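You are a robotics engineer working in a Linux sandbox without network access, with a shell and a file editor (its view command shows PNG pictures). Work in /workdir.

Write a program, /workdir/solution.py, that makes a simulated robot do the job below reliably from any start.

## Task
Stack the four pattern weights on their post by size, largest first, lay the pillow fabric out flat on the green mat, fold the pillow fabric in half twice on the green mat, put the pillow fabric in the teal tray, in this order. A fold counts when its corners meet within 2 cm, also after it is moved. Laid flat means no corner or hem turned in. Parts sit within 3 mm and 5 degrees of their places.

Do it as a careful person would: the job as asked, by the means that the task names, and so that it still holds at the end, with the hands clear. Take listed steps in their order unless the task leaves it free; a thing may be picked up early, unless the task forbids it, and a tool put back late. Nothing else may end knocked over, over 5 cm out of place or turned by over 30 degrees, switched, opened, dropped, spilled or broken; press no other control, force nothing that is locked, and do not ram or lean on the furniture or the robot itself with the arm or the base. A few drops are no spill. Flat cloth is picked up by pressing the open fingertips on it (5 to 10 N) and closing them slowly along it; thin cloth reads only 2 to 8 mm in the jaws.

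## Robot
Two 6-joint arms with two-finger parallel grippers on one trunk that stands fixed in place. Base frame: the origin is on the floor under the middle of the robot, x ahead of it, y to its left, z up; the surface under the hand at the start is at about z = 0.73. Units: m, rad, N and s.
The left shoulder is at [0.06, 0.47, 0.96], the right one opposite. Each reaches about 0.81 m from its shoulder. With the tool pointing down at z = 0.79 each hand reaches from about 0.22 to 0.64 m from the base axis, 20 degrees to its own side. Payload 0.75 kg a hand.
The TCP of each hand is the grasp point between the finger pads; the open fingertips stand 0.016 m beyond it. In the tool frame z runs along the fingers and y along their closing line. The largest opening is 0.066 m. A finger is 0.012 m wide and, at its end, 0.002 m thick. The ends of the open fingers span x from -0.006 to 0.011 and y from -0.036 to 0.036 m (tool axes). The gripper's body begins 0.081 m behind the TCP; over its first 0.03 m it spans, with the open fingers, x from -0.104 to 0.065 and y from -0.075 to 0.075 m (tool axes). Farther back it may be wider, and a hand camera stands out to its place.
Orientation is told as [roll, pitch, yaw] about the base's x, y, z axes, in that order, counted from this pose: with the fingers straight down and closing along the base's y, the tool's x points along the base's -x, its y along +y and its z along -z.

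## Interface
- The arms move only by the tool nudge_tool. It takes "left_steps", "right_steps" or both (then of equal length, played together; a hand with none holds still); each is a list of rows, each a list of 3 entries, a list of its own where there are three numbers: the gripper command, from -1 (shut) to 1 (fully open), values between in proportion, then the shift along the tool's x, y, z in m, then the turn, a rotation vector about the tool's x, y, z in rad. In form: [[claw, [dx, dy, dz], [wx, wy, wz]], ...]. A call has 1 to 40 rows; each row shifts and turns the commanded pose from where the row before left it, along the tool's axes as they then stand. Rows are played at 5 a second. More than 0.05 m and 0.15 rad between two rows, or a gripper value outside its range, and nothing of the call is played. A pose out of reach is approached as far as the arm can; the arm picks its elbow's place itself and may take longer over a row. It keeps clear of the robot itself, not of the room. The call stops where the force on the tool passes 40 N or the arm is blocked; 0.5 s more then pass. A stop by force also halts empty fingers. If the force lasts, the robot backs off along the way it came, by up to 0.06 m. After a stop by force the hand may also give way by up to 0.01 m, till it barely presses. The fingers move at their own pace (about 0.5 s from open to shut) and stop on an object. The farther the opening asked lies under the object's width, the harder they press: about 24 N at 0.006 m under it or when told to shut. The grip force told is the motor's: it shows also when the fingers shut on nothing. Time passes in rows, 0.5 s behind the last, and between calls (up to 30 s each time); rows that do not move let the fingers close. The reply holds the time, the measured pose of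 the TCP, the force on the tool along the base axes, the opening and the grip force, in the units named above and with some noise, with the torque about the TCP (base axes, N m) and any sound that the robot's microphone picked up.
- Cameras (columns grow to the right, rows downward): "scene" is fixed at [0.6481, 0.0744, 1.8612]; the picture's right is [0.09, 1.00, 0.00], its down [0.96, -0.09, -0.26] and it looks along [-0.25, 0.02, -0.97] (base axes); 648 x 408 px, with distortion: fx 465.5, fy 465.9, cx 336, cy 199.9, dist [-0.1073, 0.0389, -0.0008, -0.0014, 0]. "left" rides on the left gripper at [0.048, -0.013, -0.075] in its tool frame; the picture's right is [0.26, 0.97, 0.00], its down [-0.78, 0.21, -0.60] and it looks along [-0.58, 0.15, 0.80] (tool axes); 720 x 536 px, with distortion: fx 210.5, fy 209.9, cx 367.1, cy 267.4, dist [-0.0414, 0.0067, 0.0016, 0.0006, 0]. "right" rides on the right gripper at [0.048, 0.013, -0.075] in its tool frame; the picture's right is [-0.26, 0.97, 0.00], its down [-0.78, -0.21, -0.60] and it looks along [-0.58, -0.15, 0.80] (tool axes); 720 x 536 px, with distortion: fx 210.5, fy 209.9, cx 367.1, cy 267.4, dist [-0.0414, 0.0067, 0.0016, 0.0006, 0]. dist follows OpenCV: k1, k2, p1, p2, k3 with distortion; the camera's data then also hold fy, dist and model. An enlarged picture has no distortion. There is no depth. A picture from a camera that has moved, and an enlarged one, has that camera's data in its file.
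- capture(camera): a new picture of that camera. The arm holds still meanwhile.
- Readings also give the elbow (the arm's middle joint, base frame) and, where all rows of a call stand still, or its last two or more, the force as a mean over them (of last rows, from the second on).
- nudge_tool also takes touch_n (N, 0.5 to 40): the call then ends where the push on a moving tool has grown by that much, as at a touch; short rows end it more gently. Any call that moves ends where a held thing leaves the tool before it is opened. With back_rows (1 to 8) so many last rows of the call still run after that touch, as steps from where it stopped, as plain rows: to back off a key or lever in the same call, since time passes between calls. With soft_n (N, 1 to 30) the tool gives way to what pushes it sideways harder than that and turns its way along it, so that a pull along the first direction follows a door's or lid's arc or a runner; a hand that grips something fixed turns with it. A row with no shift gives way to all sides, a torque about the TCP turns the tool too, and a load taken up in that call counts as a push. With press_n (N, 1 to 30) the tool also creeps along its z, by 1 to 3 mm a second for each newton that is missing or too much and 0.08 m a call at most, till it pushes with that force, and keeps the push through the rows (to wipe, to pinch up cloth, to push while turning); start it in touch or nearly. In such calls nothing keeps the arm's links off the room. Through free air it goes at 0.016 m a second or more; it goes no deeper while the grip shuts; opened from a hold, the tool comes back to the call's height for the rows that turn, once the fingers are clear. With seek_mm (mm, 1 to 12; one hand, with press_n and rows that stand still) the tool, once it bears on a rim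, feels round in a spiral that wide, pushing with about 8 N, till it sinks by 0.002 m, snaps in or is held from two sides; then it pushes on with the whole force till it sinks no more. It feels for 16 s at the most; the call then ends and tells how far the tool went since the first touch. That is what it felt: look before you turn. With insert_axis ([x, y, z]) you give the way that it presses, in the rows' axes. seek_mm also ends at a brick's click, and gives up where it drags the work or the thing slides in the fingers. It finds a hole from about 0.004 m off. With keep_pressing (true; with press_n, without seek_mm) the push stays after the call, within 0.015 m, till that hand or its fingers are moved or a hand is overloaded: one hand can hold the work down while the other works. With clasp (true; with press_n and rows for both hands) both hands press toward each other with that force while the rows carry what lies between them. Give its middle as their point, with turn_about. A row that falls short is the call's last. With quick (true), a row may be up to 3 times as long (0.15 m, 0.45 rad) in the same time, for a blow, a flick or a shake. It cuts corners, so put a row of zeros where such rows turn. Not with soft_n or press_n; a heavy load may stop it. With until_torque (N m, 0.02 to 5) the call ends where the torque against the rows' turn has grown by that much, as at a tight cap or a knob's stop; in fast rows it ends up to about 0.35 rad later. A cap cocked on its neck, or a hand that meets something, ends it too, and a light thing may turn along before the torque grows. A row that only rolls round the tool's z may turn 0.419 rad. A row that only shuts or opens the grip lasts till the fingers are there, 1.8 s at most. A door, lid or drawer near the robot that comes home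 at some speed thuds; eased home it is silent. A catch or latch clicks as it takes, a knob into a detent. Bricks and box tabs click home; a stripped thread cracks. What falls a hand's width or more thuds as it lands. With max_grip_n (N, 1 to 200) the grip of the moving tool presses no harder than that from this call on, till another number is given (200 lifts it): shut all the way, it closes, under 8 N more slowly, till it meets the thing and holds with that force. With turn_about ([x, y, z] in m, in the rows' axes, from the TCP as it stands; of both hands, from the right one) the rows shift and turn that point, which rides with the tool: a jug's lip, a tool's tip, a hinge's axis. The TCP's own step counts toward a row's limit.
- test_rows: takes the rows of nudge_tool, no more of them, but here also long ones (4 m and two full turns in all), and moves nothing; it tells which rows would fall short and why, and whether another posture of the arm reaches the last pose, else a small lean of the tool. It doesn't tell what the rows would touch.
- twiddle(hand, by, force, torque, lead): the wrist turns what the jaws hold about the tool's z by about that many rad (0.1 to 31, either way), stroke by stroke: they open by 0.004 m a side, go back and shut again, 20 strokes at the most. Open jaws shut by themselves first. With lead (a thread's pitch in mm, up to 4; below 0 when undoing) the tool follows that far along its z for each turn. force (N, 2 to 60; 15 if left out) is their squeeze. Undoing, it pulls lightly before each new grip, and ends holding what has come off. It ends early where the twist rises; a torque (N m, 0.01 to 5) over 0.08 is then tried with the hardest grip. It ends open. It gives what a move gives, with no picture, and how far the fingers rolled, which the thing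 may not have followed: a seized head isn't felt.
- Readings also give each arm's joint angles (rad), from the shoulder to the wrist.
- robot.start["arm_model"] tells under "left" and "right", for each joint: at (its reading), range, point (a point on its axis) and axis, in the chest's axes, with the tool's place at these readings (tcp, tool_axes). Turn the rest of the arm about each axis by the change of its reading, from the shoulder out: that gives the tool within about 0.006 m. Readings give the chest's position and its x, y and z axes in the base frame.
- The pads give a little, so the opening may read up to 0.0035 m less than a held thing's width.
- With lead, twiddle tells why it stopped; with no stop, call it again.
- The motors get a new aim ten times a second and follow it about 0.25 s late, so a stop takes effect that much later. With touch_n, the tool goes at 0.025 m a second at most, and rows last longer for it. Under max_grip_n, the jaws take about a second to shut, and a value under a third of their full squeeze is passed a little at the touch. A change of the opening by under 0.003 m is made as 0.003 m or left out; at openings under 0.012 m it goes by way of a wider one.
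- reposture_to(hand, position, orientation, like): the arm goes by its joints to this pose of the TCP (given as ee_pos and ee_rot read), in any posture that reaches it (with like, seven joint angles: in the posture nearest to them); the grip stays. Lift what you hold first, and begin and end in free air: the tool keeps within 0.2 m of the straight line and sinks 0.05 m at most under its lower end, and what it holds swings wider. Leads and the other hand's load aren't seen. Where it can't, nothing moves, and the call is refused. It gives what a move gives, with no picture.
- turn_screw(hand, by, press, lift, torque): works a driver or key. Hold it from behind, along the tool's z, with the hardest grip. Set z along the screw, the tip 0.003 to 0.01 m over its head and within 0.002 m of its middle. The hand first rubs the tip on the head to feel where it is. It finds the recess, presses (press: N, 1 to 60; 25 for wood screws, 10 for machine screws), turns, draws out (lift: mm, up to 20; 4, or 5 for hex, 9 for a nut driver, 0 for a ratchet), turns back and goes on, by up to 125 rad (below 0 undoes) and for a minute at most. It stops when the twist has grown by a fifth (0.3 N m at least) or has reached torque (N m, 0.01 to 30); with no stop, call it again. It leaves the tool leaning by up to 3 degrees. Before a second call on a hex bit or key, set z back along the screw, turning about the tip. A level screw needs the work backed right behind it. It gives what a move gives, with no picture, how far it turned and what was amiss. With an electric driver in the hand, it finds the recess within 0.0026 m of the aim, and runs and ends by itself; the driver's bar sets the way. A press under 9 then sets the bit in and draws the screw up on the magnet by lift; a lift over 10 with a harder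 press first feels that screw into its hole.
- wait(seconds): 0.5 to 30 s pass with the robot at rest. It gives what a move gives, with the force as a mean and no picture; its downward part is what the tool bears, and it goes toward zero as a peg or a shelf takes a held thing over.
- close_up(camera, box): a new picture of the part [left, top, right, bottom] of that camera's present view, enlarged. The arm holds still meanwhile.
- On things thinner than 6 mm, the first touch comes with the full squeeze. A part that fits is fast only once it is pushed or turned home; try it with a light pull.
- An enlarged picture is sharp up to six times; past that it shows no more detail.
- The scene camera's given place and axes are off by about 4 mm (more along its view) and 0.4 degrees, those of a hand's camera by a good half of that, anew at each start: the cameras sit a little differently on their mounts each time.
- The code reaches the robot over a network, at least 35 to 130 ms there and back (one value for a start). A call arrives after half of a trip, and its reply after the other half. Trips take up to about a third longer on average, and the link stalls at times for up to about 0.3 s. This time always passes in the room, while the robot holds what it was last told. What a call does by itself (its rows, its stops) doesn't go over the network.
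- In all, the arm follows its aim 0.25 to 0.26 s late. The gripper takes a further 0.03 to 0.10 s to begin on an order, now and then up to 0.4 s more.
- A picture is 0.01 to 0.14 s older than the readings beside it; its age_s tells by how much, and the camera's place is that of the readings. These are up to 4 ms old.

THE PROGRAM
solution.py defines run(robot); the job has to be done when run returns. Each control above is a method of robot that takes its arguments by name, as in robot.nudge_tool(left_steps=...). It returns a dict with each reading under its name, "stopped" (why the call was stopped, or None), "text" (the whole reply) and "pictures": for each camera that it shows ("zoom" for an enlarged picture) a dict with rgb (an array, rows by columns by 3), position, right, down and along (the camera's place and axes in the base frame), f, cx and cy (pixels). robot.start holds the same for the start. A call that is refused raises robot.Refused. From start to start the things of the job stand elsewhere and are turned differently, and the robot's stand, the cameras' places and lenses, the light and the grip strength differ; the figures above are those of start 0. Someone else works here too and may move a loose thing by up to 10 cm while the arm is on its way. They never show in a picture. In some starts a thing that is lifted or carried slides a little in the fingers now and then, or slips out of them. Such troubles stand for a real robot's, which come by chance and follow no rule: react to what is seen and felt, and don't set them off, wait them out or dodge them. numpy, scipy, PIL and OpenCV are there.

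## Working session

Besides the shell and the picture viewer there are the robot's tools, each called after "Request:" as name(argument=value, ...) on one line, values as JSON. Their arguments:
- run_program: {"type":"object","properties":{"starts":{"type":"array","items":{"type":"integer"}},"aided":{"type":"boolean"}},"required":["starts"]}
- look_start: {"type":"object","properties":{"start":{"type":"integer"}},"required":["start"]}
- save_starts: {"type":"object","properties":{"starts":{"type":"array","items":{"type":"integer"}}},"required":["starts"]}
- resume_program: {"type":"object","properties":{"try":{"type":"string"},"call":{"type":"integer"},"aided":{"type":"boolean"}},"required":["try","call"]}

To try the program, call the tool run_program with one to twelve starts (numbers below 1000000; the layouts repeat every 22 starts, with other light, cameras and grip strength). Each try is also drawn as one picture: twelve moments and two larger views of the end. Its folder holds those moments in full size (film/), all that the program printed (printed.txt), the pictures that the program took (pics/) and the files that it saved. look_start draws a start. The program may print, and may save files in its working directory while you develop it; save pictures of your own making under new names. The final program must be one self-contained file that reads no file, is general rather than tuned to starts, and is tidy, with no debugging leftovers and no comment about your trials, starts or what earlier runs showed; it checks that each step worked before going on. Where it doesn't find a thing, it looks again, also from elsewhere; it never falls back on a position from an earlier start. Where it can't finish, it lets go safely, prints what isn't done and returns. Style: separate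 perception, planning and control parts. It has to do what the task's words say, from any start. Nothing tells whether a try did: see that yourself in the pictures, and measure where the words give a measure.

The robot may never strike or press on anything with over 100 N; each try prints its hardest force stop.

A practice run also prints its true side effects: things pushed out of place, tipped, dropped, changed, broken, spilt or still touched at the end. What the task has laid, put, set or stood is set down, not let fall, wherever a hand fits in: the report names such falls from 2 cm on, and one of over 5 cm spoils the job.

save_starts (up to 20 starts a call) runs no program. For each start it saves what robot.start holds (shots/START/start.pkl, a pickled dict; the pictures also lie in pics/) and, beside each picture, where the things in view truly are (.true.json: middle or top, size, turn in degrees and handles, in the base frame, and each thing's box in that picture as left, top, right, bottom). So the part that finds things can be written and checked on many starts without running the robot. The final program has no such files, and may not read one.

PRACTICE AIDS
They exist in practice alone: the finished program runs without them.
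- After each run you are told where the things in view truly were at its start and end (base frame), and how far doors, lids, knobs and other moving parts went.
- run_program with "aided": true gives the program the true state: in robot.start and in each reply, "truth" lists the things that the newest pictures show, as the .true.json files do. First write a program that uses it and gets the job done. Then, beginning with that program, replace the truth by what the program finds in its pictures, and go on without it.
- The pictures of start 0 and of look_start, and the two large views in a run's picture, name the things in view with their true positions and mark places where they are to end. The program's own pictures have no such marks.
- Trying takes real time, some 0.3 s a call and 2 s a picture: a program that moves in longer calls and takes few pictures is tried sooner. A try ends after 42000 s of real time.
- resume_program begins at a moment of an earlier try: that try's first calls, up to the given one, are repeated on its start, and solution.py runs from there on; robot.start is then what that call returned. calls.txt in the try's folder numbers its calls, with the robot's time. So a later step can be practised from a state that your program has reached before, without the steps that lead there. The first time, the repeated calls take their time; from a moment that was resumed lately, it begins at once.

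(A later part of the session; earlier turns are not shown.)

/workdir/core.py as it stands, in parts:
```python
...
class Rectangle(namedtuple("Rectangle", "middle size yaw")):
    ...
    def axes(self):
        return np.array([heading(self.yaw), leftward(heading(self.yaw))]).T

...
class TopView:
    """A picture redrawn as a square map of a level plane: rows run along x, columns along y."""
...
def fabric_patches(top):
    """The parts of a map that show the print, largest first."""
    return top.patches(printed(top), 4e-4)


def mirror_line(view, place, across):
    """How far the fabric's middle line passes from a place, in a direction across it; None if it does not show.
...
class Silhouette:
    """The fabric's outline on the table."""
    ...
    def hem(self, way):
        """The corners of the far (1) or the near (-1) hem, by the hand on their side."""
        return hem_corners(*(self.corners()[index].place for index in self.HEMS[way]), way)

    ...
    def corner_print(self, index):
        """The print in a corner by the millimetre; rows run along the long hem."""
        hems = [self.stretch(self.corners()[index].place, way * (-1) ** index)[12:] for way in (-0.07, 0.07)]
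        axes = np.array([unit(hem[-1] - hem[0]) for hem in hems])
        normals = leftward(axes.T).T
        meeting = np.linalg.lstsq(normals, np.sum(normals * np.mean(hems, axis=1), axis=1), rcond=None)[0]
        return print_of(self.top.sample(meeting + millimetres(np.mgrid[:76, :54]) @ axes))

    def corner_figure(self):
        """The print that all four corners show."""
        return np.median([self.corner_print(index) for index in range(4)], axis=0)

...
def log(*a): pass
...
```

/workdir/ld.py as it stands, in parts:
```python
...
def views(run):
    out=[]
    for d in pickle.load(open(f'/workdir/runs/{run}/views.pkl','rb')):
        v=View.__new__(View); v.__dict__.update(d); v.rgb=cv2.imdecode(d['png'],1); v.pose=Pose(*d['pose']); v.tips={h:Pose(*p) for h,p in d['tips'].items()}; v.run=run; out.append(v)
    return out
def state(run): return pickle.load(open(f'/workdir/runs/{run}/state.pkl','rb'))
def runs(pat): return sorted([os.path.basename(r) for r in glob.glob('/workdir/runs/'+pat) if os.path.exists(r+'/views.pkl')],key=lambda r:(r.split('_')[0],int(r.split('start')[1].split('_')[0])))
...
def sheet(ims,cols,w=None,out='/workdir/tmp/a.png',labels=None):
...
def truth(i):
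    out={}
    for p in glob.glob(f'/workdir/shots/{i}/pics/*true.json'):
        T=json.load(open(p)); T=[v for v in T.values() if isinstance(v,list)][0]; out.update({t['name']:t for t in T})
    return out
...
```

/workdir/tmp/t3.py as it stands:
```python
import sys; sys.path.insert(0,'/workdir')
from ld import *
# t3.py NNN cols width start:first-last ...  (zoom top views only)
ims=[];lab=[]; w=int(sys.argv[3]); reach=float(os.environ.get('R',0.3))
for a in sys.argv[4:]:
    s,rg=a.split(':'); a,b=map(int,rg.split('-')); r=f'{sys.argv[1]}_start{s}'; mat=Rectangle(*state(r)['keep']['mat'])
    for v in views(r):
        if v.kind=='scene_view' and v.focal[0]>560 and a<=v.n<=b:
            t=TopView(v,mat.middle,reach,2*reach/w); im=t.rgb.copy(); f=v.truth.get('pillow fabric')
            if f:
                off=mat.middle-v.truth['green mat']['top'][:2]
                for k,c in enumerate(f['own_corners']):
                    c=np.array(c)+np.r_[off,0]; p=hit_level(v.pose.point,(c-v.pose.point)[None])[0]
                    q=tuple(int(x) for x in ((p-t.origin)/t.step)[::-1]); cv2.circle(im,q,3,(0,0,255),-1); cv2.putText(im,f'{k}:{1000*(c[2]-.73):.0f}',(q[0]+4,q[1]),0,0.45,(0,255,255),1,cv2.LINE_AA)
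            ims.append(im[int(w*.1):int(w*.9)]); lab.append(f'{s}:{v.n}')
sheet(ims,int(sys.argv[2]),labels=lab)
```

View /workdir/tmp/a.png

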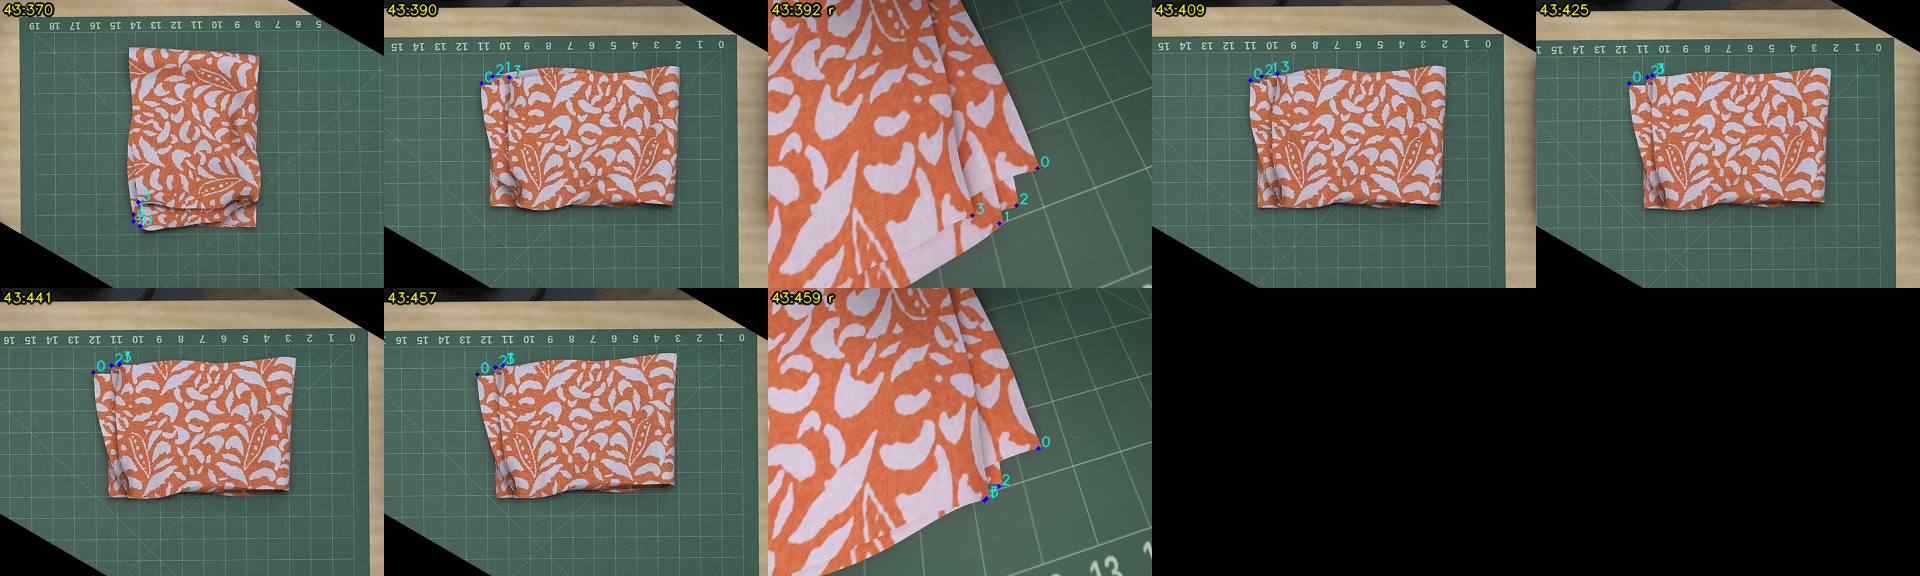

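```bash
cd /workdir; cat > tmp/strips.py <<'E'
import sys,re; sys.path.insert(0,'/workdir')
from ld import *
ss=lambda v:'['+','.join(f'{x:3.0f}' for x in v)+']'
ims=[];lab=[]
for r in sum((runs(p+'_*') for p in sys.argv[1:]),[]):
    L=open(f'runs/{r}/log.txt').read().splitlines(); num=lambda l:int(l[1:].split()[0])
    fl=[(num(l),l.split()[-1]) for l in L if 'NOTE FLAT' in l]
    if not fl: continue
    V=views(r); off=state(r)['keep']['off']
    for n,sl in fl:
        e=next((num(x) for x in L if 'NOTE FOLD' in x and n<num(x)<n+45),None)
        if e is None: continue
        v=[v for v in V if v.n==e][0]; C=np.array(v.truth['pillow fabric']['own_corners'])+off
        top=TopView(v,C.mean(0)[:2]-[.07,0],.28,.001,.003); S=Silhouette(top,fabric_patches(top)[0])
        k=np.argsort(C[:,1]); pr=[sorted(p,key=lambda i:-C[i,2]) for p in (k[:2],k[2:])]
        ends=[c.place for c in S.hem(1).values()]
        sh=mirror_line(v,np.mean(ends,axis=0)-0.04*S.box.axes[:,0],S.box.axes[:,1])
        print(r,e,sl,'R',pr[0][0],ss(1000*(C[pr[0][0]]-C[pr[0][1]])),'L',pr[1][0],ss(1000*(C[pr[1][0]]-C[pr[1][1]])),sh,ss(1000*S.box.size))
        ims.append(top.rgb[170:400,30:530]); lab.append(f'{r} {e} {sl}')
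sheet(ims,4,480,labels=lab)
E
python3 tmp/strips.py 12? 13? 149 2>&1 | tail -40
```

```text
133_start22 143 -1.0 R 0 [ -4, -8,  0] L 1 [ -7,-11,  0] None [172,449]
133_start22 406 1.0 R 2 [  2, -8,  1] L 3 [  6, -9,  5] -0.002 [173,446]
133_start23 125 -1.0 R 3 [  3, 11,  1] L 1 [ -5,-11,  0] 0.007 [174,449]
133_start26 136 -1.0 R 0 [ -4, -9,  0] L 1 [  5,-23,  0] None [167,407]
133_start27 146 -1.0 R 3 [  1, 12,  1] L 1 [ -4,-11,  0] 0.007 [175,447]
133_start30 162 -1.0 R 0 [ -5,-12,  0] L 1 [ -4,-13,  0] 0.008 [175,452]
133_start31 250 -1.0 R 0 [ -5,-10,  0] L 1 [ -3,-11,  0] 0.005 [176,448]
133_start34 185 -1.0 R 0 [ -4, -7,  0] L 1 [ -3,-11,  1] 0.003 [175,446]
149_start35 243 -1.0 R 0 [ -8,-11,  0] L 1 [ -4,-12,  0] 0.006 [173,449]
149_start37 286 -1.0 R 3 [  4,  8,  2] L 2 [  4,  6,  1] None [172,448]
149_start38 283 -1.0 R 0 [ -2, -9,  0] L 2 [  1,  9,  1] 0.005 [174,448]
149_start42 230 -1.0 R 0 [ -2,-11,  0] L 1 [ -4,-12,  0] 0.005 [173,449]
149_start43 339 1.0 R 0 [ -1, -9,  0] L 1 [ -3, -8, 11] 0.0 [168,450]
149_start44 365 -1.0 R 0 [ -2, -9,  0] L 1 [ -7,-11,  0] 0.004 [175,447]
```

View /workdir/tmp/a.png

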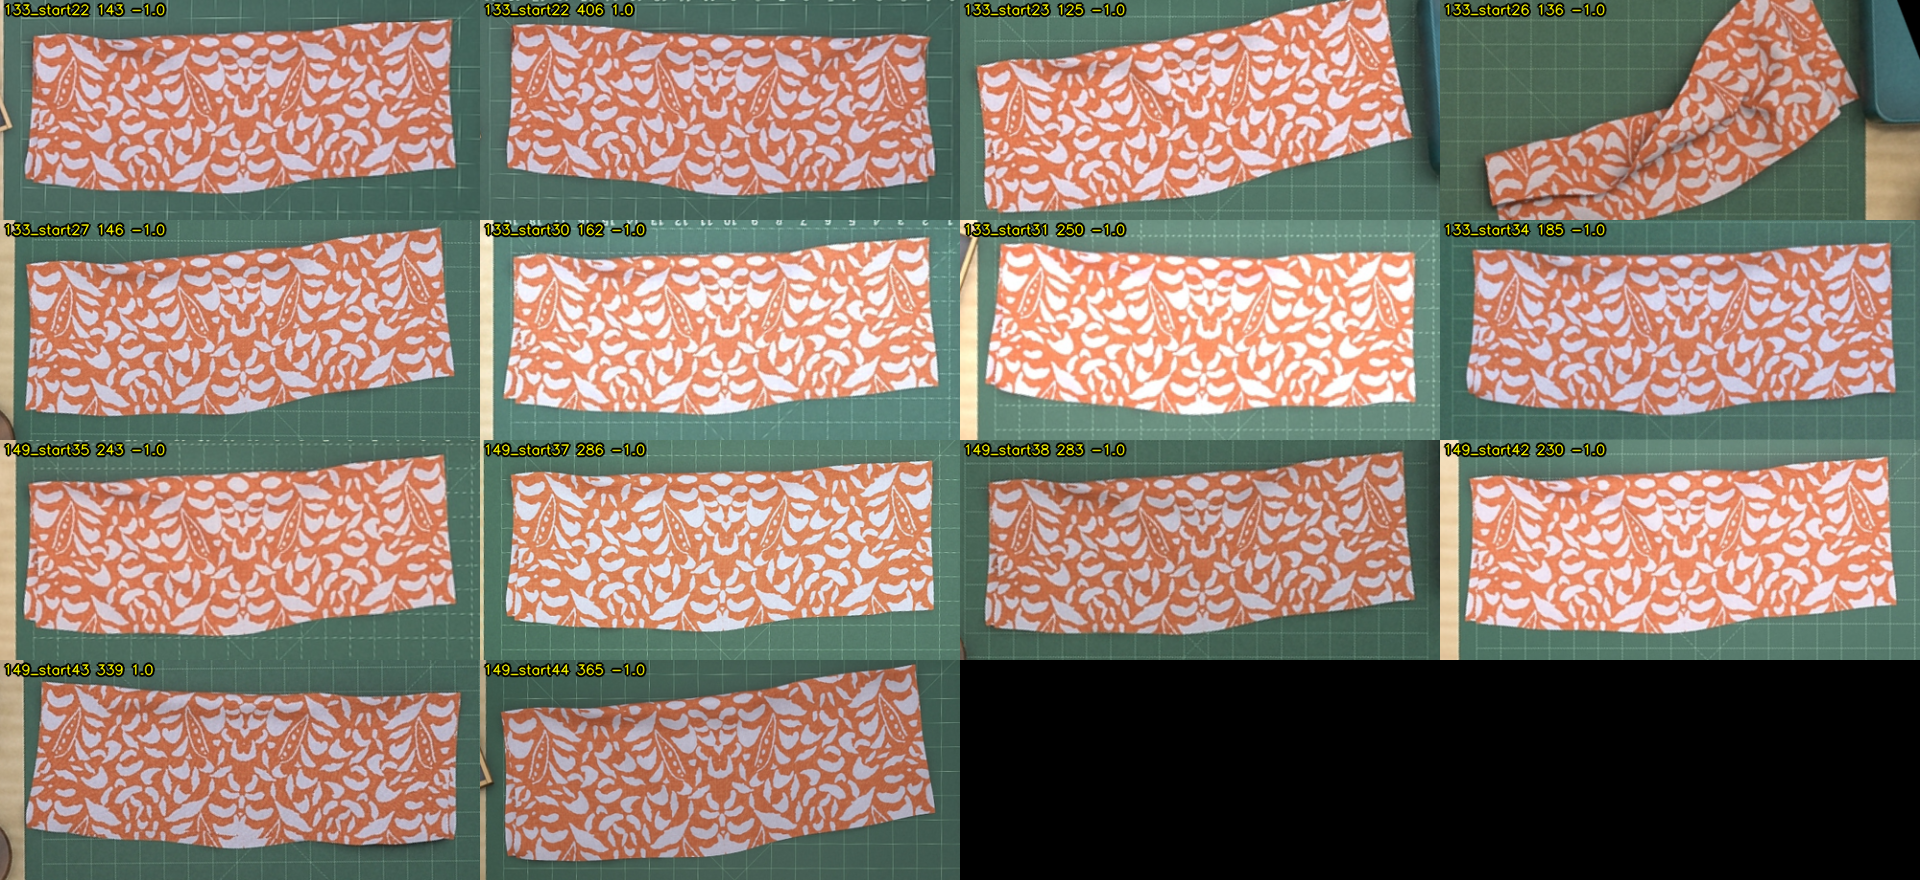

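```bash
cd /workdir; cat > tmp/strips2.py <<'E'
import sys,re; sys.path.insert(0,'/workdir')
from ld import *
def sil(v,mid,R=.32):
    top=TopView(v,mid,R,.001,.003); return Silhouette(top,fabric_patches(top)[0])
for r in sum((runs(p+'_*') for p in sys.argv[1:]),[]):
    L=open(f'runs/{r}/log.txt').read().splitlines(); num=lambda l:int(l[1:].split()[0])
    fl=[(num(l),l.split()[-1]) for l in L if 'NOTE FLAT' in l]
    if not fl: continue
    V={v.n:v for v in views(r)}; off=state(r)['keep']['off']; mid=lambda v:(np.array(v.truth['pillow fabric']['own_corners'])+off).mean(0)[:2]
    for n,sl in fl:
        e=next((num(x) for x in L if 'NOTE FOLD' in x and n<num(x)<n+45),None)
        if e is None: continue
        fig=sil(V[n],mid(V[n])).corner_figure(); S=sil(V[e],mid(V[e])-[.07,0])
        out=[]
        for i in (1,2):
            _,sc,_,(b,a)=cv2.minMaxLoc(cv2.matchTemplate(S.corner_print(i),fig[8:56,10:44],cv2.TM_CCOEFF_NORMED)); out.append((round(sc,2),a-8,b-10))
        print(r,e,sl,out)
E
python3 tmp/strips2.py 133 149 2>&1 | tail -40; R=0.36 python3 tmp/t3.py 149 6 320 43:461-858
```

```text
133_start22 143 -1.0 [(0.98, 10, 0), (0.99, 0, 0)]
133_start22 406 1.0 [(0.99, 1, 0), (0.98, 11, 1)]
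133_start23 125 -1.0 [(0.98, 12, 1), (0.99, 0, 0)]
133_start26 136 -1.0 [(0.97, 13, -1), (0.34, -1, -5)]
133_start27 146 -1.0 [(0.98, 10, 1), (0.98, 1, 0)]
133_start30 162 -1.0 [(0.97, 12, 1), (0.96, 2, -1)]
133_start31 250 -1.0 [(0.99, 11, 1), (0.96, 0, 0)]
133_start34 185 -1.0 [(0.98, 9, 1), (0.97, 1, 1)]
149_start35 243 -1.0 [(0.98, 12, 0), (0.97, 1, 0)]
149_start37 286 -1.0 [(0.98, 10, 0), (0.97, 1, 0)]
149_start38 283 -1.0 [(0.98, 10, 1), (0.98, 1, 0)]
149_start42 230 -1.0 [(0.98, 9, 0), (0.97, 1, 0)]
149_start43 339 1.0 [(0.98, 0, 1), (0.97, 8, -2)]
149_start44 365 -1.0 [(0.97, 10, 2), (0.98, 1, 0)]
```

```bash
cd /workdir; cat tmp/nt.sh; bash tmp/nt.sh 149 | grep -A1 -E "start(43|39|41|36)" | sed -E 's/.*461 MISHAP/461 MISHAP/' | cut -c1-3800
```

```text
#!/bin/bash
for d in /workdir/runs/$1_start*; do echo "== ${d##*/}"; grep -E "NOTE|PINCH|STOP|GAPS|Trace|Error$2" $d/log.txt | sed -E 's/^\[([0-9]+) [0-9]+s [0-9]+r\] */\1 /; s/NOTE //; s/stopped in row [0-9]+ //; s/; the commanded.*//; s/the held thing left the tool/LT/; s/PINCHED (.)[a-z]+ /P\1/' | cut -c1-150 | tr '\n' '|'; echo; done
== 149_start36
62 stack 0.6 0.75|70 STOP (right hand): LT|77 stack 4.2 0.51|102 stack 0.8 0.81|124 stack 1.0 0.73|146 stack 0.6 0.81|146 W ['[-1,-1,21]', '[0,1,35]', '[0,-1,49]', '[0,0,63]']|156 Pl0.0034|169 tip [337,271,149,212][-2,1,2]|169 20|173 Pr0.0018|183 l3:460 r0:21 c3:2|189 Pl0.0022|195 dis 155 c1:30 c2:59|209 tip [276,462,341,8][1,0,15]|209 -11|213 Pr0.0018|223 no corner l0:457 r1:33|234 tip [348,19,243,447][-1,-3,0]|234 39|243 tip [334,15,234,438][-9,-2,0]|243 16|247 Pl0.0018|257 l3:30 r2:376 c2:2|262 STOP (right hand): LT|264 Pr0.0019|272 dis 60 c1:34 c3:18|286 tip [381,246,14,350][78,12,-30]|286 62|295 tip [390,255,19,356][76,26,-31]|295 57|304 tip [399,280,8,361][75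,49,-34]|304 56|313 tip [381,250,16,351][14,21,-28]|313 73|322 tip [389,269,16,353][32,48,-32]|322 77|326 Pl0.0|337 tip [384,247,13,355][19,30,-30]|337 73|341 Pl0.0018|351 l0:37 r1:407 c1:29|357 Pr0.0024|363 dis 60 c2:3 c0:21|366 MISHAP the fabric shows no long hem|381 Pr0.0035|393 tip [376,131,7,327][-6,10,1]|393 52|402 tip [393,152,24,321][4,12,12]|402 41|411 tip [417,153,42,339][12,3,-3]|411 -11|415 Pl0.0016|425 l0:29 r1:465 c1:19|431 STOP (right hand): LT|432 Pr0.0019|440 dis 60 c2:62 c3:31|452 GAPS [378, 251, 395, 268, 530, 391]|452 xoxx 27 -77|452 relay 1|452 MISHAP a tip of the fabric is out of reach|456 GAPS [378, 251, 395, 268, 530, 391]|456 xxxx 27 -78|456 relay 1|456 MISHAP a tip of the fabric is out of reach|460 GAPS [378, 251, 395, 268, 530, 391]|460 xxxx 27 -77|460 relay 1|460 MISHAP a tip of the fabric is out of reach|464 GAPS [378, 251, 395, 268, 530, 391]|464 xxxx 27 -77|464 relay 1|464 MISHAP a tip of the fabric is out of reach|468 GAPS [378, 251, 395, 268, 530, 391]|468 xxxx 28 -77|468 relay 1|468 MISHAP a tip of the fabric is out of reach|472 GAPS [378, 251, 395, 268, 530, 391]|472 xxxx 27 -77|472 relay 1|472 MISHAP a tip of the fabric is out of reach|476 GAPS [378, 251, 395, 268, 530, 391]|476 xoxx 27 -78|476 relay 1|476 MISHAP a tip of the fabric is out of reach|480 GAPS [378, 251, 395, 268, 530, 391]|480 xxxx 27 -77|480 relay 1|480 MISHAP a tip of the fabric is out of reach|484 GAPS [378, 251, 395, 268, 530, 391]|484 xxxx 26 -77|484 relay 1|484 MISHAP a tip of the fabric is out of reach|488 GAPS [378, 251, 395, 268, 530, 391]|488 xxxx 28 -77|488 relay 1|488 MISHAP a tip of the fabric is out of reach|492 GAPS [378, 251, 395, 268, 530, 391]|492 xxxx 27 -78|492 relay 1|492 MISHAP a tip of the fabric is out of reach|496 GAPS [378, 251, 395, 268, 530, 391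]|496 xxxx 28 -78|496 relay 1|496 MISHAP a tip of the fabric is out of reach|500 GAPS [378, 251, 395, 268, 530, 391]|500 xxxx 27 -78|500 relay 1|500 MISHAP a tip of the fabric is out of reach|500 FAILED a tip of the fabric is out of reach|
--
== 149_start39
62 stack 0.5 0.73|84 stack 1.0 0.79|98 back|104 stack 6.6 0.48|129 stack 1.1 0.69|143 back|149 stack 6.7 0.45|174 stack 1.0 0.81|174 W ['[0,-1,21]', '[0,0,35]', '[0,-1,49]', '[0,0,63]']|183 Pl0.0019|196 tip [327,254,148,221][3,5,2]|196 -25|200 Pr0.0016|210 l1:420 r0:25 c1:4|216 Pl0.0024|219 STOP (left hand): LT|225 dis 232 c2:140 c3:111|239 tip [21,356,480,237][-1,1,3]|239 33|248 tip [16,358,483,235][5,0,1]|248 29|252 Pl0.0013|262 no corner l2:24 r1:465|273 tip [468,234,8,356][4,-3,3]|273 1|277 Pr0.0016|287 no corner l1:496 r0:23|298 tip [26,372,472,215][-2,-4,1]|298 -53|307 tip [21,387,485,227][-3,-2,10]|307 79|316 tip [27,365,473,205][-8,-3,2]|316 42|325 tip [21,364,476,202][-13,-2,3]|325 37|329 Pl0.0016|339 l2:21 r3:498 c0:10|345 Pr0.0022|351 dis 109 c0:74 c1:5|354 MISHAP the fabric shows no long hem|369 Pr0.0027|381 tip [-39,382,481,251][81,9,-6]|381 54|390 tip [-22,369,470,244][-5,10,0]|390 48|399 tip [7,343,441,231]None|400 MISHAP no corner of the fabric hangs free|415 Pl0.0024|427 tip [373,-30,235,481][-1,-2,13]|427 4|431 Pr0.0016|441 no corner l2:524 r3:31|452 tip [205,447,368,24][2,-11,2]|452 79|461 tip [216,430,353,11][2,-9,0]|461 46|470 tip [208,415,338,0]None|471 MISHAP no corner of the fabric hangs free|486 Pr0.0029|498 tip [224,421,338,4][3,-5,1]|498 -20|502 Pl0.0016|512 l1:17 r0:395 c0:1|517 STOP (right hand): LT|519 Pr0.0022|527 dis 60 c3:28 c1:25|541 tip [10,370,480,238][10,-10,-1]|541 -68|550 tip [-3,382,492,262][21,6,12]|550 56|559 tip [8,373,484,251][0,10,3]|559 17|563 Pl0.0016|573 no corner l2:32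 r1:465|584 tip [454,241,22,342][1,-1,3]|584 52|593 tip [472,266,10,366][79,7,9]|593 -58|602 tip [458,249,23,351][-9,23,15]|602 -53|611 tip [466,255,10,342][4,1,2]|611 82|620 tip [462,256,20,357][-4,22,13]|620 -73|624 Pr0.0016|634 l1:414 r0:43 c1:13|640 Pl0.0024|646 dis 60 c0:72 c2:0|660 tip [377,18,233,400][7,-1,-10]|660 -65|669 tip [378,8,251,410][-34,-9,-6]|669 89|678 tip [378,19,227,398][-79,16,-6]|678 87|687 tip [384,5,212,391][56,72,-16]|687 -87|696 tip [379,25,235,402][38,21,-12]|696 89|700 Pr0.0008|711 tip [383,1,228,401][85,57,-15]|711 89|715 Pr0.0018|725 no corner l1:537 r3:58|725 MISHAP the fabric shows no long hem|740 Pr0.0022|752 tip [-31,380,440,139][-8,10,1]|752 83|761 tip [-9,377,426,131][7,12,1]|761 83|770 tip [-28,380,441,140][-8,8,1]|770 82|779 tip [-20,379,433,137][-4,18,2]|779 82|788 tip [-30,381,438,139][-10,8,0]|788 82|792 Pl0.0|803 tip [-32,380,442,140][0,15,1]|803 59|807 Pl0.0016|817 no corner l2:33 r3:421|817 FAILED time|
--
== 149_start41
62 stack 0.4 0.74|84 stack 0.9 0.78|106 stack 1.1 0.69|128 stack 0.9 0.80|128 W ['[-1,0,21]', '[0,1,35]', '[-1,0,49]', '[-1,0,63]']|137 Pl0.0021|150 tip [344,302,183,203][-1,6,2]|150 -33|159 tip [342,301,183,206][2,6,1]|159 -17|163 Pr0.0|174 tip [340,298,180,209][0,7,1]|174 -42|183 tip [335,291,172,219][-3,9,2]|183 -45|187 Pr0.0016|197 l1:376 r0:26 c1:110|203 Pl0.0029|209 dis 158 c0:105 c2:138|223 tip [381,44,92,397][-7,-8,2]|223 27|227 Pr0.0016|237 l1:511 r3:21 c1:36|243 Pl0.003|249 dis 155 c0:81 c1:84|263 tip [383,37,177,432][-25,11,17]|263 -26|267 Pr0.0018|277 l2:464 r3:33 c1:14|283 Pl0.0034|289 dis 287 c0:144 c1:101|303 tip [318,-10,155,398][-17,-1,10]|303 -35|312 tip [331,-1,173,397][-9,-7,12]|312 -27|316 Pr0.0016|326 l2:484 r3:32 c1:47|333 Pl0.003|339 dis 157 c0:49 c1:115|342 MISHAP the fabric shows no long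 hem|358 Pl0.0039|370 tip [382,184,-13,214][-1,6,11]|370 -25|374 Pr0.0016|384 no corner l1:477 r0:28|395 tip [21,356,474,218][-20,9,9]|395 -38|404 tip [17,359,481,221][-12,5,11]|404 5|408 Pl0.0015|418 l2:25 r3:442 c3:120|425 Pr0.004|431 dis 140 c3:63 c2:72|445 tip [131,201,345,97][2,7,5]|445 11|449 Pl0.0019|459 l2:29 r3:457 c0:58|466 Pr0.0011|472 dis 324 c1:45 c3:76|486 tip [455,206,16,306][0,2,1]|486 -48|495 tip [477,205,4,319][2,2,0]|495 7|499 Pr0.0018|509 no corner l3:496 r0:20|509 MISHAP the fabric shows no long hem|524 Pl0.0043|536 tip [296,153,134,147][-5,5,1]|536 -51|545 tip [311,159,122,143][-8,2,2]|545 -38|554 tip [318,162,105,152][-14,-4,6]|554 -30|558 Pr0.0016|568 l2:448 r0:30 c2:72|574 Pl0.0056|577 STOP (left hand): LT|583 dis 331 c1:106 c2:95|587 STOP (left hand): LT|599 tip [384,105,66,313][7,-4,2]|599 8|603 Pr0.0016|613 l3:482 r0:28 c3:16|620 Pl0.0023|623 STOP (left hand): LT|629 dis 315 c1:47 c2:87|643 tip [10,364,487,236][6,-7,10]|643 -25|647 Pl0.0016|657 l2:32 r3:430 c3:117|664 Pr0.0032|670 dis 61 c0:1 c1:121|671 STOP (right hand): LT|687 tip [529,541,541,541]None|688 MISHAP no corner of the fabric hangs free|703 Pr0.0032|715 tip [420,108,42,352][6,-1,0]|715 31|719 Pl0.0016|729 l0:14 r1:519 c1:47|736 Pr0.0062|742 dis 227 c2:63 c0:38|745 FAILED time|
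--
== 149_start43
461 MISHAP the fabric's corners do not meet|472 Pl0.0024|484 tip [-31,383,395,-18][-98,53,-39]|484 88|493 tip [-12,381,405,-3][8,37,-16]|493 87|502 tip [-32,386,396,-17][-62,52,-43]|502 -88|511 tip [1,364,379,-4]None|512 MISHAP no corner of the fabric hangs free|528 Pl0.0024|540 tip [200,417,360,-5][-1,-6,2]|540 28|544 Pr0.0016|554 no corner l0:469 r1:21|565 tip [372,18,169,444][4,3,3]|565 -74|574 tip [376,5,202,478][-1,5,2]|574 -74|583 tip [375,13,188,445]None|584 MISHAP no corner of the fabric hangs free|599 STOP (left hand): LT|600 Pl0.0022|606 tip [545,544,544,543]None|607 MISHAP no corner of the fabric hangs free|622 Pl0.0024|634 tip [258,494,405,25][-5,-4,2]|634 7|638 Pr0.0016|648 l0:375 r1:21 c0:2|653 STOP (left hand): LT|655 Pl0.0024|663 dis 60 c1:49 c3:1|677 tip [18,372,495,257][11,-2,0]|677 -60|686 tip [17,372,491,260][-7,-5,2]|686 48|695 tip [20,375,496,256][-3,-3,2]|695 -61|704 tip [17,373,490,263][-2,-3,4]|704 23|708 Pr0.0016|718 no corner l1:486 r2:23|729 tip [483,234,11,367][1,11,1]|729 26|733 Pl0.0019|743 no corner l0:29 r1:467|754 tip [10,350,471,230][7,4,8]|754 -14|758 Pr0.0016|768 l3:436 r2:33 c3:11|774 STOP (left hand): LT|775 Pl0.0024|781 STOP (left hand): LT|784 dis 60 c2:42 c0:0|785 STOP (left hand): LT|789 MISHAP the fabric shows no long hem|805 Pl0.0038|817 tip [183,377,287,-4][4,19,5]|817 -36|826 tip [189,377,288,-4][2,20,3]|826 60|835 tip [194,384,287,-5][11,9,1]|835 -85|844 tip [177,372,285,-4][6,10,0]|844 -42|848 Pr0.0016|858 no corner l2:467 r1:40|858 FAILED time|
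```

View /workdir/tmp/a.png

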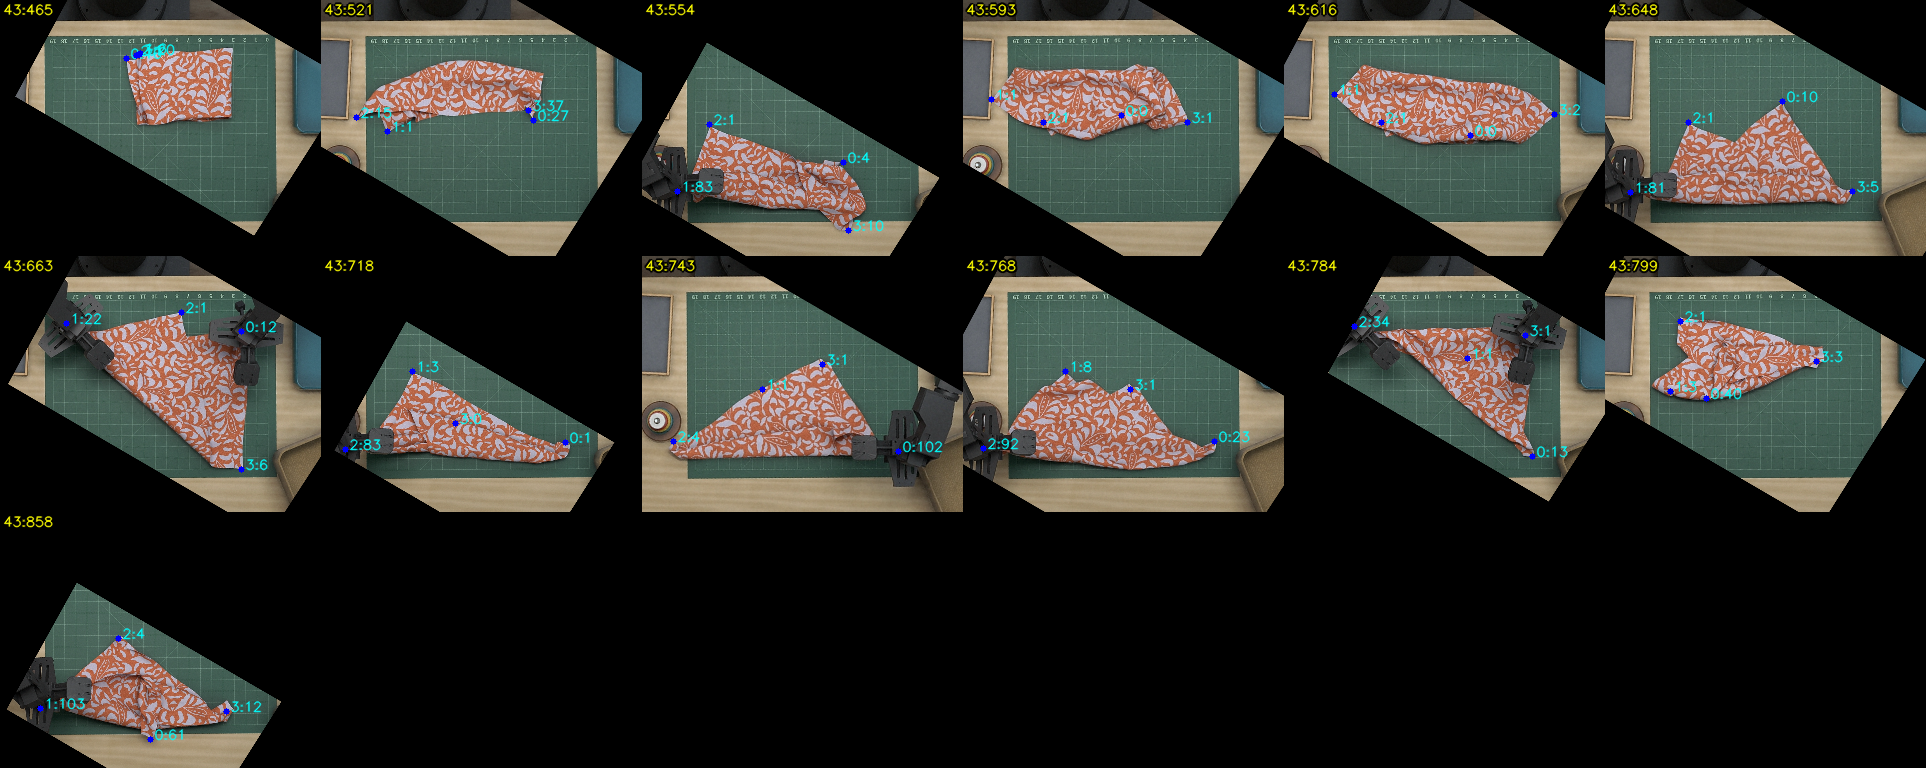

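```bash
cd /workdir; for d in runs/1[1-4]?_start*; do if grep -q "NOTE rub" $d/log.txt 2>/dev/null; then echo -n "${d##*/}: "; grep -E "NOTE (rub|relay|[xo]{4} |FLAT|stretch)" $d/log.txt | sed -E 's/^\[([0-9]+) [0-9]+s [0-9]+r\] NOTE //; s/ True//; s/^([xo]{4}) .*/\1/; s/FLAT.*/FLAT/' | tr '\n' '|' | cut -c1-330; echo; fi; done; grep -E "fabric \[" runs/149_start40/log.txt | awk 'NR>=6&&NR<=24' | cut -c1-200
```

```text
133_start24: xxoo|rub 0|xxoo|rub 1|oooo|stretch 1 3|oooo|stretch 0 2|oooo|relay -1|ooox|rub 3|oooo|stretch 0 3|oooo|

133_start27: xooo|rub 0|oooo|stretch 1 3|oooo|FLAT|

133_start30: xooo|rub 0|oooo|stretch 1 3|oooo|FLAT|

133_start31: oxoo|rub 1|oxoo|relay -1|oxoo|rub 1|xxoo|rub 0 False|oxoo|relay -1|oooo|stretch 1 3|oooo|FLAT|

133_start33: oxoo|rub 1|oxoo|relay -1|ooox|rub 3|oooo|stretch 0 3|oooo|FLAT|

149_start37: ooox|rub 3|oooo|stretch 1 3|oooo|relay -1|oooo|stretch 1 3|oooo|FLAT|

149_start38: xoox|rub 0|ooox|rub 3|oooo|stretch 1 3|oooo|relay -1|oooo|stretch 1 3|oooo|FLAT|

149_start40: oxoo|relay -1|oxoo|rub 1|oxoo|relay -1|oxoo|rub 1|oxoo|relay -1|oxoo|rub 1|oxoo|relay -1|oxoo|rub 1|oxoo|relay -1|oxoo|rub 1|oxoo|relay -1|oxoo|rub 1|oxoo|relay -1|oxoo|rub 1|oxoo|relay -1|oxoo|rub 1|oxoo|relay -1|oxoo|rub 1|oxoo|relay -1|oxoo|rub 1|oxoo|relay -1|oxoo|rub 1|oxoo|relay -1|oxoo|rub 1|oxoo|relay -1|oxoo|rub 1|oxoo|

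149_start42: xooo|rub 0|oooo|stretch 1 3|oooo|FLAT|

149_start44: xxoo|rub 0|oxoo|rub 1|oxoo|relay -1|xxoo|rub 0|oxoo|rub 1|oxoo|relay -1|oxox|rub 1|oooo|stretch 1 3|oooo|stretch 0 2|oooo|FLAT|

[200 247s 1019r]    fabric [[0.301, -0.246, 0.747], [0.302, 0.141, 0.736], [0.604, 0.199, 0.731], [0.566, -0.202, 0.732]] open 0.92 top 0.771 {}
[202 247s 1023r]    fabric [[0.301, -0.246, 0.747], [0.301, 0.141, 0.736], [0.604, 0.199, 0.731], [0.566, -0.202, 0.732]] open 0.92 top 0.771 {}
[214 259s 1074r]    fabric [[0.302, -0.269, 0.735], [0.28, 0.151, 0.731], [0.589, 0.194, 0.731], [0.566, -0.203, 0.732]] open 0.96 top 0.745 {}
[234 289s 1192r]    fabric [[0.657, -0.204, 1.041], [0.66, 0.111, 1.048], [0.698, 0.177, 0.809], [0.659, -0.23, 0.838]] open 0.13 top 1.088 {}
[235 294s 1217r]    fabric [[0.298, -0.217, 0.737], [0.3, 0.128, 0.737], [0.604, 0.182, 0.731], [0.573, -0.222, 0.731]] open 0.94 top 0.771 {}
[237 294s 1222r]    fabric [[0.298, -0.217, 0.737], [0.3, 0.128, 0.737], [0.604, 0.182, 0.731], [0.573, -0.222, 0.731]] open 0.94 top 0.771 {}
[251 308s 1280r]    fabric [[0.289, -0.26, 0.731], [0.297, 0.172, 0.731], [0.61, 0.185, 0.731], [0.567, -0.217, 0.731]] open 0.99 top 0.74 {}
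[262 327s 1328r]    fabric [[0.316, -0.264, 0.731], [0.306, 0.166, 0.731], [0.62, 0.164, 0.731], [0.598, -0.237, 0.731]] open 0.94 top 0.749 {}
[285 359s 1469r]    fabric [[0.654, -0.21, 1.046], [0.671, 0.117, 1.051], [0.684, 0.212, 0.814], [0.691, -0.208, 0.789]] open 0.14 top 1.085 {}
[286 364s 1495r]    fabric [[0.297, -0.231, 0.746], [0.308, 0.131, 0.736], [0.61, 0.186, 0.731], [0.593, -0.237, 0.731]] open 0.96 top 0.767 {}
[288 364s 1498r]    fabric [[0.297, -0.231, 0.746], [0.307, 0.132, 0.736], [0.61, 0.186, 0.731], [0.593, -0.237, 0.731]] open 0.96 top 0.767 {}
[299 376s 1556r]    fabric [[0.291, -0.258, 0.731], [0.3, 0.177, 0.731], [0.61, 0.183, 0.731], [0.582, -0.237, 0.731]] open 0.99 top 0.739 {}
[310 394s 1600r]    fabric [[0.314, -0.259, 0.731], [0.308, 0.173, 0.731], [0.621, 0.164, 0.731], [0.595, -0.229, 0.731]] open 0.95 top 0.753 {}
[330 423s 1725r]    fabric [[0.657, -0.229, 1.049], [0.67, 0.12, 1.051], [0.681, 0.212, 0.813], [0.675, -0.207, 0.79]] open 0.14 top 1.084 {}
[331 428s 1751r]    fabric [[0.301, -0.233, 0.744], [0.305, 0.127, 0.737], [0.609, 0.187, 0.731], [0.593, -0.234, 0.731]] open 0.96 top 0.767 {}
[333 428s 1754r]    fabric [[0.301, -0.233, 0.744], [0.305, 0.127, 0.737], [0.609, 0.187, 0.731], [0.593, -0.234, 0.731]] open 0.96 top 0.767 {}
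[344 440s 1809r]    fabric [[0.298, -0.256, 0.733], [0.301, 0.173, 0.731], [0.609, 0.184, 0.731], [0.584, -0.236, 0.731]] open 1.0 top 0.739 {}
[355 459s 1851r]    fabric [[0.328, -0.264, 0.733], [0.307, 0.163, 0.731], [0.62, 0.163, 0.731], [0.6, -0.232, 0.731]] open 0.93 top 0.752 {}
[378 490s 1979r]    fabric [[0.664, -0.207, 1.047], [0.669, 0.129, 1.045], [0.666, 0.182, 0.804], [0.653, -0.232, 0.823]] open 0.14 top 1.081 {}
```

```bash
cd /workdir; cat src/35_reach.py; cat src/60_calib.py | head -24; cat mk.py; head -c 1500 runs/149_start40/calls.txt | head -5; grep -nE "^(251|299) " runs/149_start40/calls.txt
```

```text
def hand_shape(opening):
    """Points on the outside of a hand, from the point between its fingertips, in tool axes."""
    halves = [(0.005 + 0.38 * back, opening / 2 + 0.002 + 0.42 * back, back) for back in np.linspace(0, 0.063, 8)]
    halves += [(0.022, 0.076, 0.09), (0.022, 0.05, 0.09), (0.0, 0.076, 0.09), (0.035, 0.035, 0.19)]
    points = [(a * x, b * y, -back) for x, y, back in halves for a, b in product((-1, 1), repeat=2)]
    camera_and_mount = [(0.04, 0.089), (0.06, 0.089), (-0.075, 0.122), (-0.105, 0.11), (-0.118, 0.135)]
    return np.array(points + [(x, y, -back) for x, back in camera_and_mount for y in (-0.024, 0, 0.024)])


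def clearance(obstacles, points, inside=None):
    """How far points lie from the nearest obstacle; the one given as `inside` is hollow."""
    least = np.full(points.shape[:-1], 1.0)
    for obstacle in obstacles:
        aside = obstacle.outline.depth(points) * (1 if obstacle is inside else -1)
        least = np.minimum(least, np.maximum(aside, points[..., 2] - TABLE_Z - obstacle.height))
    return least


def hand_pose(arm, point, facing=None, obstacles=(), opening=0.0, twist=0.0, level=False, inside=None, lean=(0, 0)):
    """The pose that gets the fingertips to a point clear of obstacles, as upright and as nearly
    facing a given way as can be; also what that costs, which is over 10 if it cannot be done.

    twist: how far the hand may be turned from that way.  level: both fingertips at one height.
    lean: the way that the fingers had best point, as long as their angle from upright."""
    outward = arm.outward(point)
    wanted = bearing(outward if facing is None else facing)
    leans = np.arange(-0.6, 1.5, 0.06)
    turns, ahead, aside = (part.ravel() for part in np.meshgrid(
        np.linspace(-twist, twist, 1 + 2 * int(twist / 0.1)), leans, [0.0] if level else np.linspace(-0.48, 0.48, 9)))
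    toward = heading(wanted + turns) if level else outward[None]
    toward = toward * np.where(toward @ outward < 0, -1, 1)[:, None]
    tilts = ahead[:, None] * toward[:, ::-1] * [1, -1] + aside[:, None] * toward
    axes = (Rotation.from_rotvec(np.c_[tilts, np.zeros(len(tilts))])
            * Rotation.from_rotvec((wanted + turns)[:, None] * UP)).as_matrix() @ TOOL_DOWN
    shape = hand_shape(opening)
    body = point + shape @ axes.transpose(0, 2, 1)
    over_table = (body[..., 2] - TABLE_Z)[:, shape[:, 2] < -0.05].min(1)
    gap = np.minimum(clearance(obstacles, body, inside).min(1), over_table)
    short = arm.overreach(point, axes)
    cost = (turns ** 2 + length(tilts + leftward(lean)) ** 2 + 6000 * np.maximum(0.018 - gap, 0) ** 2
            + 10 * (gap < 0) + (short > 0) * (20 + 1000 * short))
    best = np.argmin(cost)
    return Pose(np.asarray(point, float), axes[best]), cost[best]


def reaching(arm, point, facing=None):
    """An easy pose in free air."""
    return hand_pose(arm, point, facing)[0]


def side_pose(arm, point, back=0.0, aside=0.0, lean=1.4):
    """A nearly level hand in line with its arm, some way back from a point and swung aside about the shoulder."""
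    outward = heading(bearing(arm.outward(point)) + aside)
    place = arm.shoulder[:2] + (length(point[:2] - arm.shoulder[:2]) - back) * outward
    return Pose(np.r_[place, point[2]], hand_axes(outward, lean))


def facing_of(pose):
    """The way that a hand would face if it were stood upright."""
    return unit(leftward(-pose.axes[:2, 1]) - pose.axes[:2, 0])


def shifted(pose, shift):
    return Pose(pose.point + np.r_[shift, 0], pose.axes)


def raised(pose, height):
    return Pose(pose.point + height * UP, pose.axes)


# ============================================================================= job

def park(rig, hands=HANDS):
    """Take the hands up and to the sides, out of the scene camera's view of the table."""
    for _ in range(3):
        paths = {}
        for hand in hands:
            arm, now = rig.arms[hand], rig.goal(hand)
            facing = heading(-SIDE[hand] * 1.2)
            end = Pose(above(arm.shoulder[:2] + 0.27 * facing, 0.27), hand_axes(facing))
            halfway = blend(now, end, 0.3)
            if rig.aim[hand][4] < 0:
                rig.move({hand: Pose(np.maximum(now.point, above(now.point, 0.16)), now.axes)})
                rig.swing(hand, end)
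                halfway = end
            paths[hand] = [Pose(np.r_[halfway.point[:2], max(halfway.point[2], TABLE_Z + 0.18)], halfway.axes), end]
        if rig.move(paths, speed=0.23):
            return
    raise StepFailed("an arm is held up")


def calibrate(rig):
    """Find the mat, and correct the scene camera and both arms against its grid."""
    park(rig)
#!/usr/bin/env python3
"""mk.py [experiment.py [run call]] : build solution.py"""
import sys, glob, pickle, base64, zlib, re
src=''.join(open(f).read() for f in sorted(glob.glob('/workdir/src/*.py')))
open('/workdir/core.py','w').write(src+'\ndef log(*a): pass\ndef off_truth(*a): pass\ndef top_error(*a): pass\n')
if len(sys.argv)==1:
    out=''.join(l for l in src.splitlines(True) if not l.rstrip().endswith('#dev')).rstrip()+'\n'
else:
    out=src.replace('def run(robot)','def real_run(robot)')+open('/workdir/dev.py').read()+''.join(open(f).read() for f in sys.argv[1].split(','))
    if len(sys.argv)>2:
        D=[]
        for arg in sys.argv[2:]:
            r,n=arg.split(':'); d=pickle.load(open(f'/workdir/runs/{r}/state.pkl','rb')); n=int(n)
            d['state']=d.pop('states')[n]; d['n']=n; d['name']=r; D.append(d)
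        out+='\nSTATE=%r\n'%base64.b64encode(zlib.compress(pickle.dumps(D)))
open('/workdir/solution.py','w').write(out); compile(out,'solution.py','exec')
1 0.9 s reposture_to
2 1.7 s reposture_to
3 4.3 s nudge_tool
4 4.4 s capture
5 4.5 s close_up
251:251 310.1 s close_up
299:299 377.3 s close_up
```

```bash
cd /workdir; for r in 135 136 137 138 139 140 141 142; do for d in runs/${r}_*; do echo -n "${d##*/}: "; grep -E "NOTE" $d/log.txt | sed -E 's/^\[([0-9]+) [0-9]+s [0-9]+r\] NOTE //' | tr '\n' '|' | cut -c1-520; echo; done; done | grep -iE "tug|pull|rub|pin" | head -12; grep -l -i "tug" e*.py
```

```text
140_start22: {ref:2,strokes:[(0.075,0.045,0.014,3.0),(0.05,0.01,0.012,3.0)],tray:1}|FOLD[26,[-2,11,21],[4,5,1],[-2,-5,1],[0,-10,5]]|size [20,6] 1.085|0 26 [[-16,1,21],[-10,-7,1],[0,0,1],[5,-3,5]] [287,30]|pin 26 [[-16,1,21],[-10,-7,1],[0,0,1],[5,-3,5]] [287,30]|down 26 [[-16,0,22],[-10,-7,1],[0,0,2],[5,-3,6]] [287,30]|57 27 [[-16,0,23],[-10,-6,1],[0,0,1],[6,-2,6]] [288,19]|48 27 [[-16,1,23],[-11,-4,1],[0,0,1],[6,-2,6]] [290,10]|38 27 [[-16,2,23],[-11,-4,1],[0,0,1],[5,-3,6]] [292,-1]|up 24 [[-13,3,21],[-11,-4,1],[0,0,2],[6,-3,6]
141_start22: {ref:2,strokes:[(0.075,0.045,0.014,3.0),(0.05,0.01,0.012,3.0)],tray:0}|FOLD[27,[-3,12,21],[4,4,1],[-2,-6,1],[0,-10,5]]|size [20,6] 1.084|0 27 [[-17,2,21],[-10,-5,1],[0,0,1],[5,-2,5]] [290,27]|pin 27 [[-17,2,21],[-10,-5,1],[0,0,1],[5,-2,5]] [290,27]|down 27 [[-17,1,21],[-10,-6,1],[0,0,1],[5,-1,5]] [291,33]|71 27 [[-17,1,21],[-10,-6,1],[0,0,1],[5,-2,5]] [293,24]|62 25 [[-15,1,20],[-10,-6,1],[0,0,1],[5,-2,5]] [289,21]|52 23 [[-2,-3,23],[-9,-7,1],[0,0,1],[6,1,6]] [287,21]|up 21 [[1,-2,19],[-9,-7,1],[0,0,1],[4,1,6]] [28
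e48.py
e50.pygrep: runs/135_*/log.txt: No such file or directory
grep: runs/136_*/log.txt: No such file or directory
```

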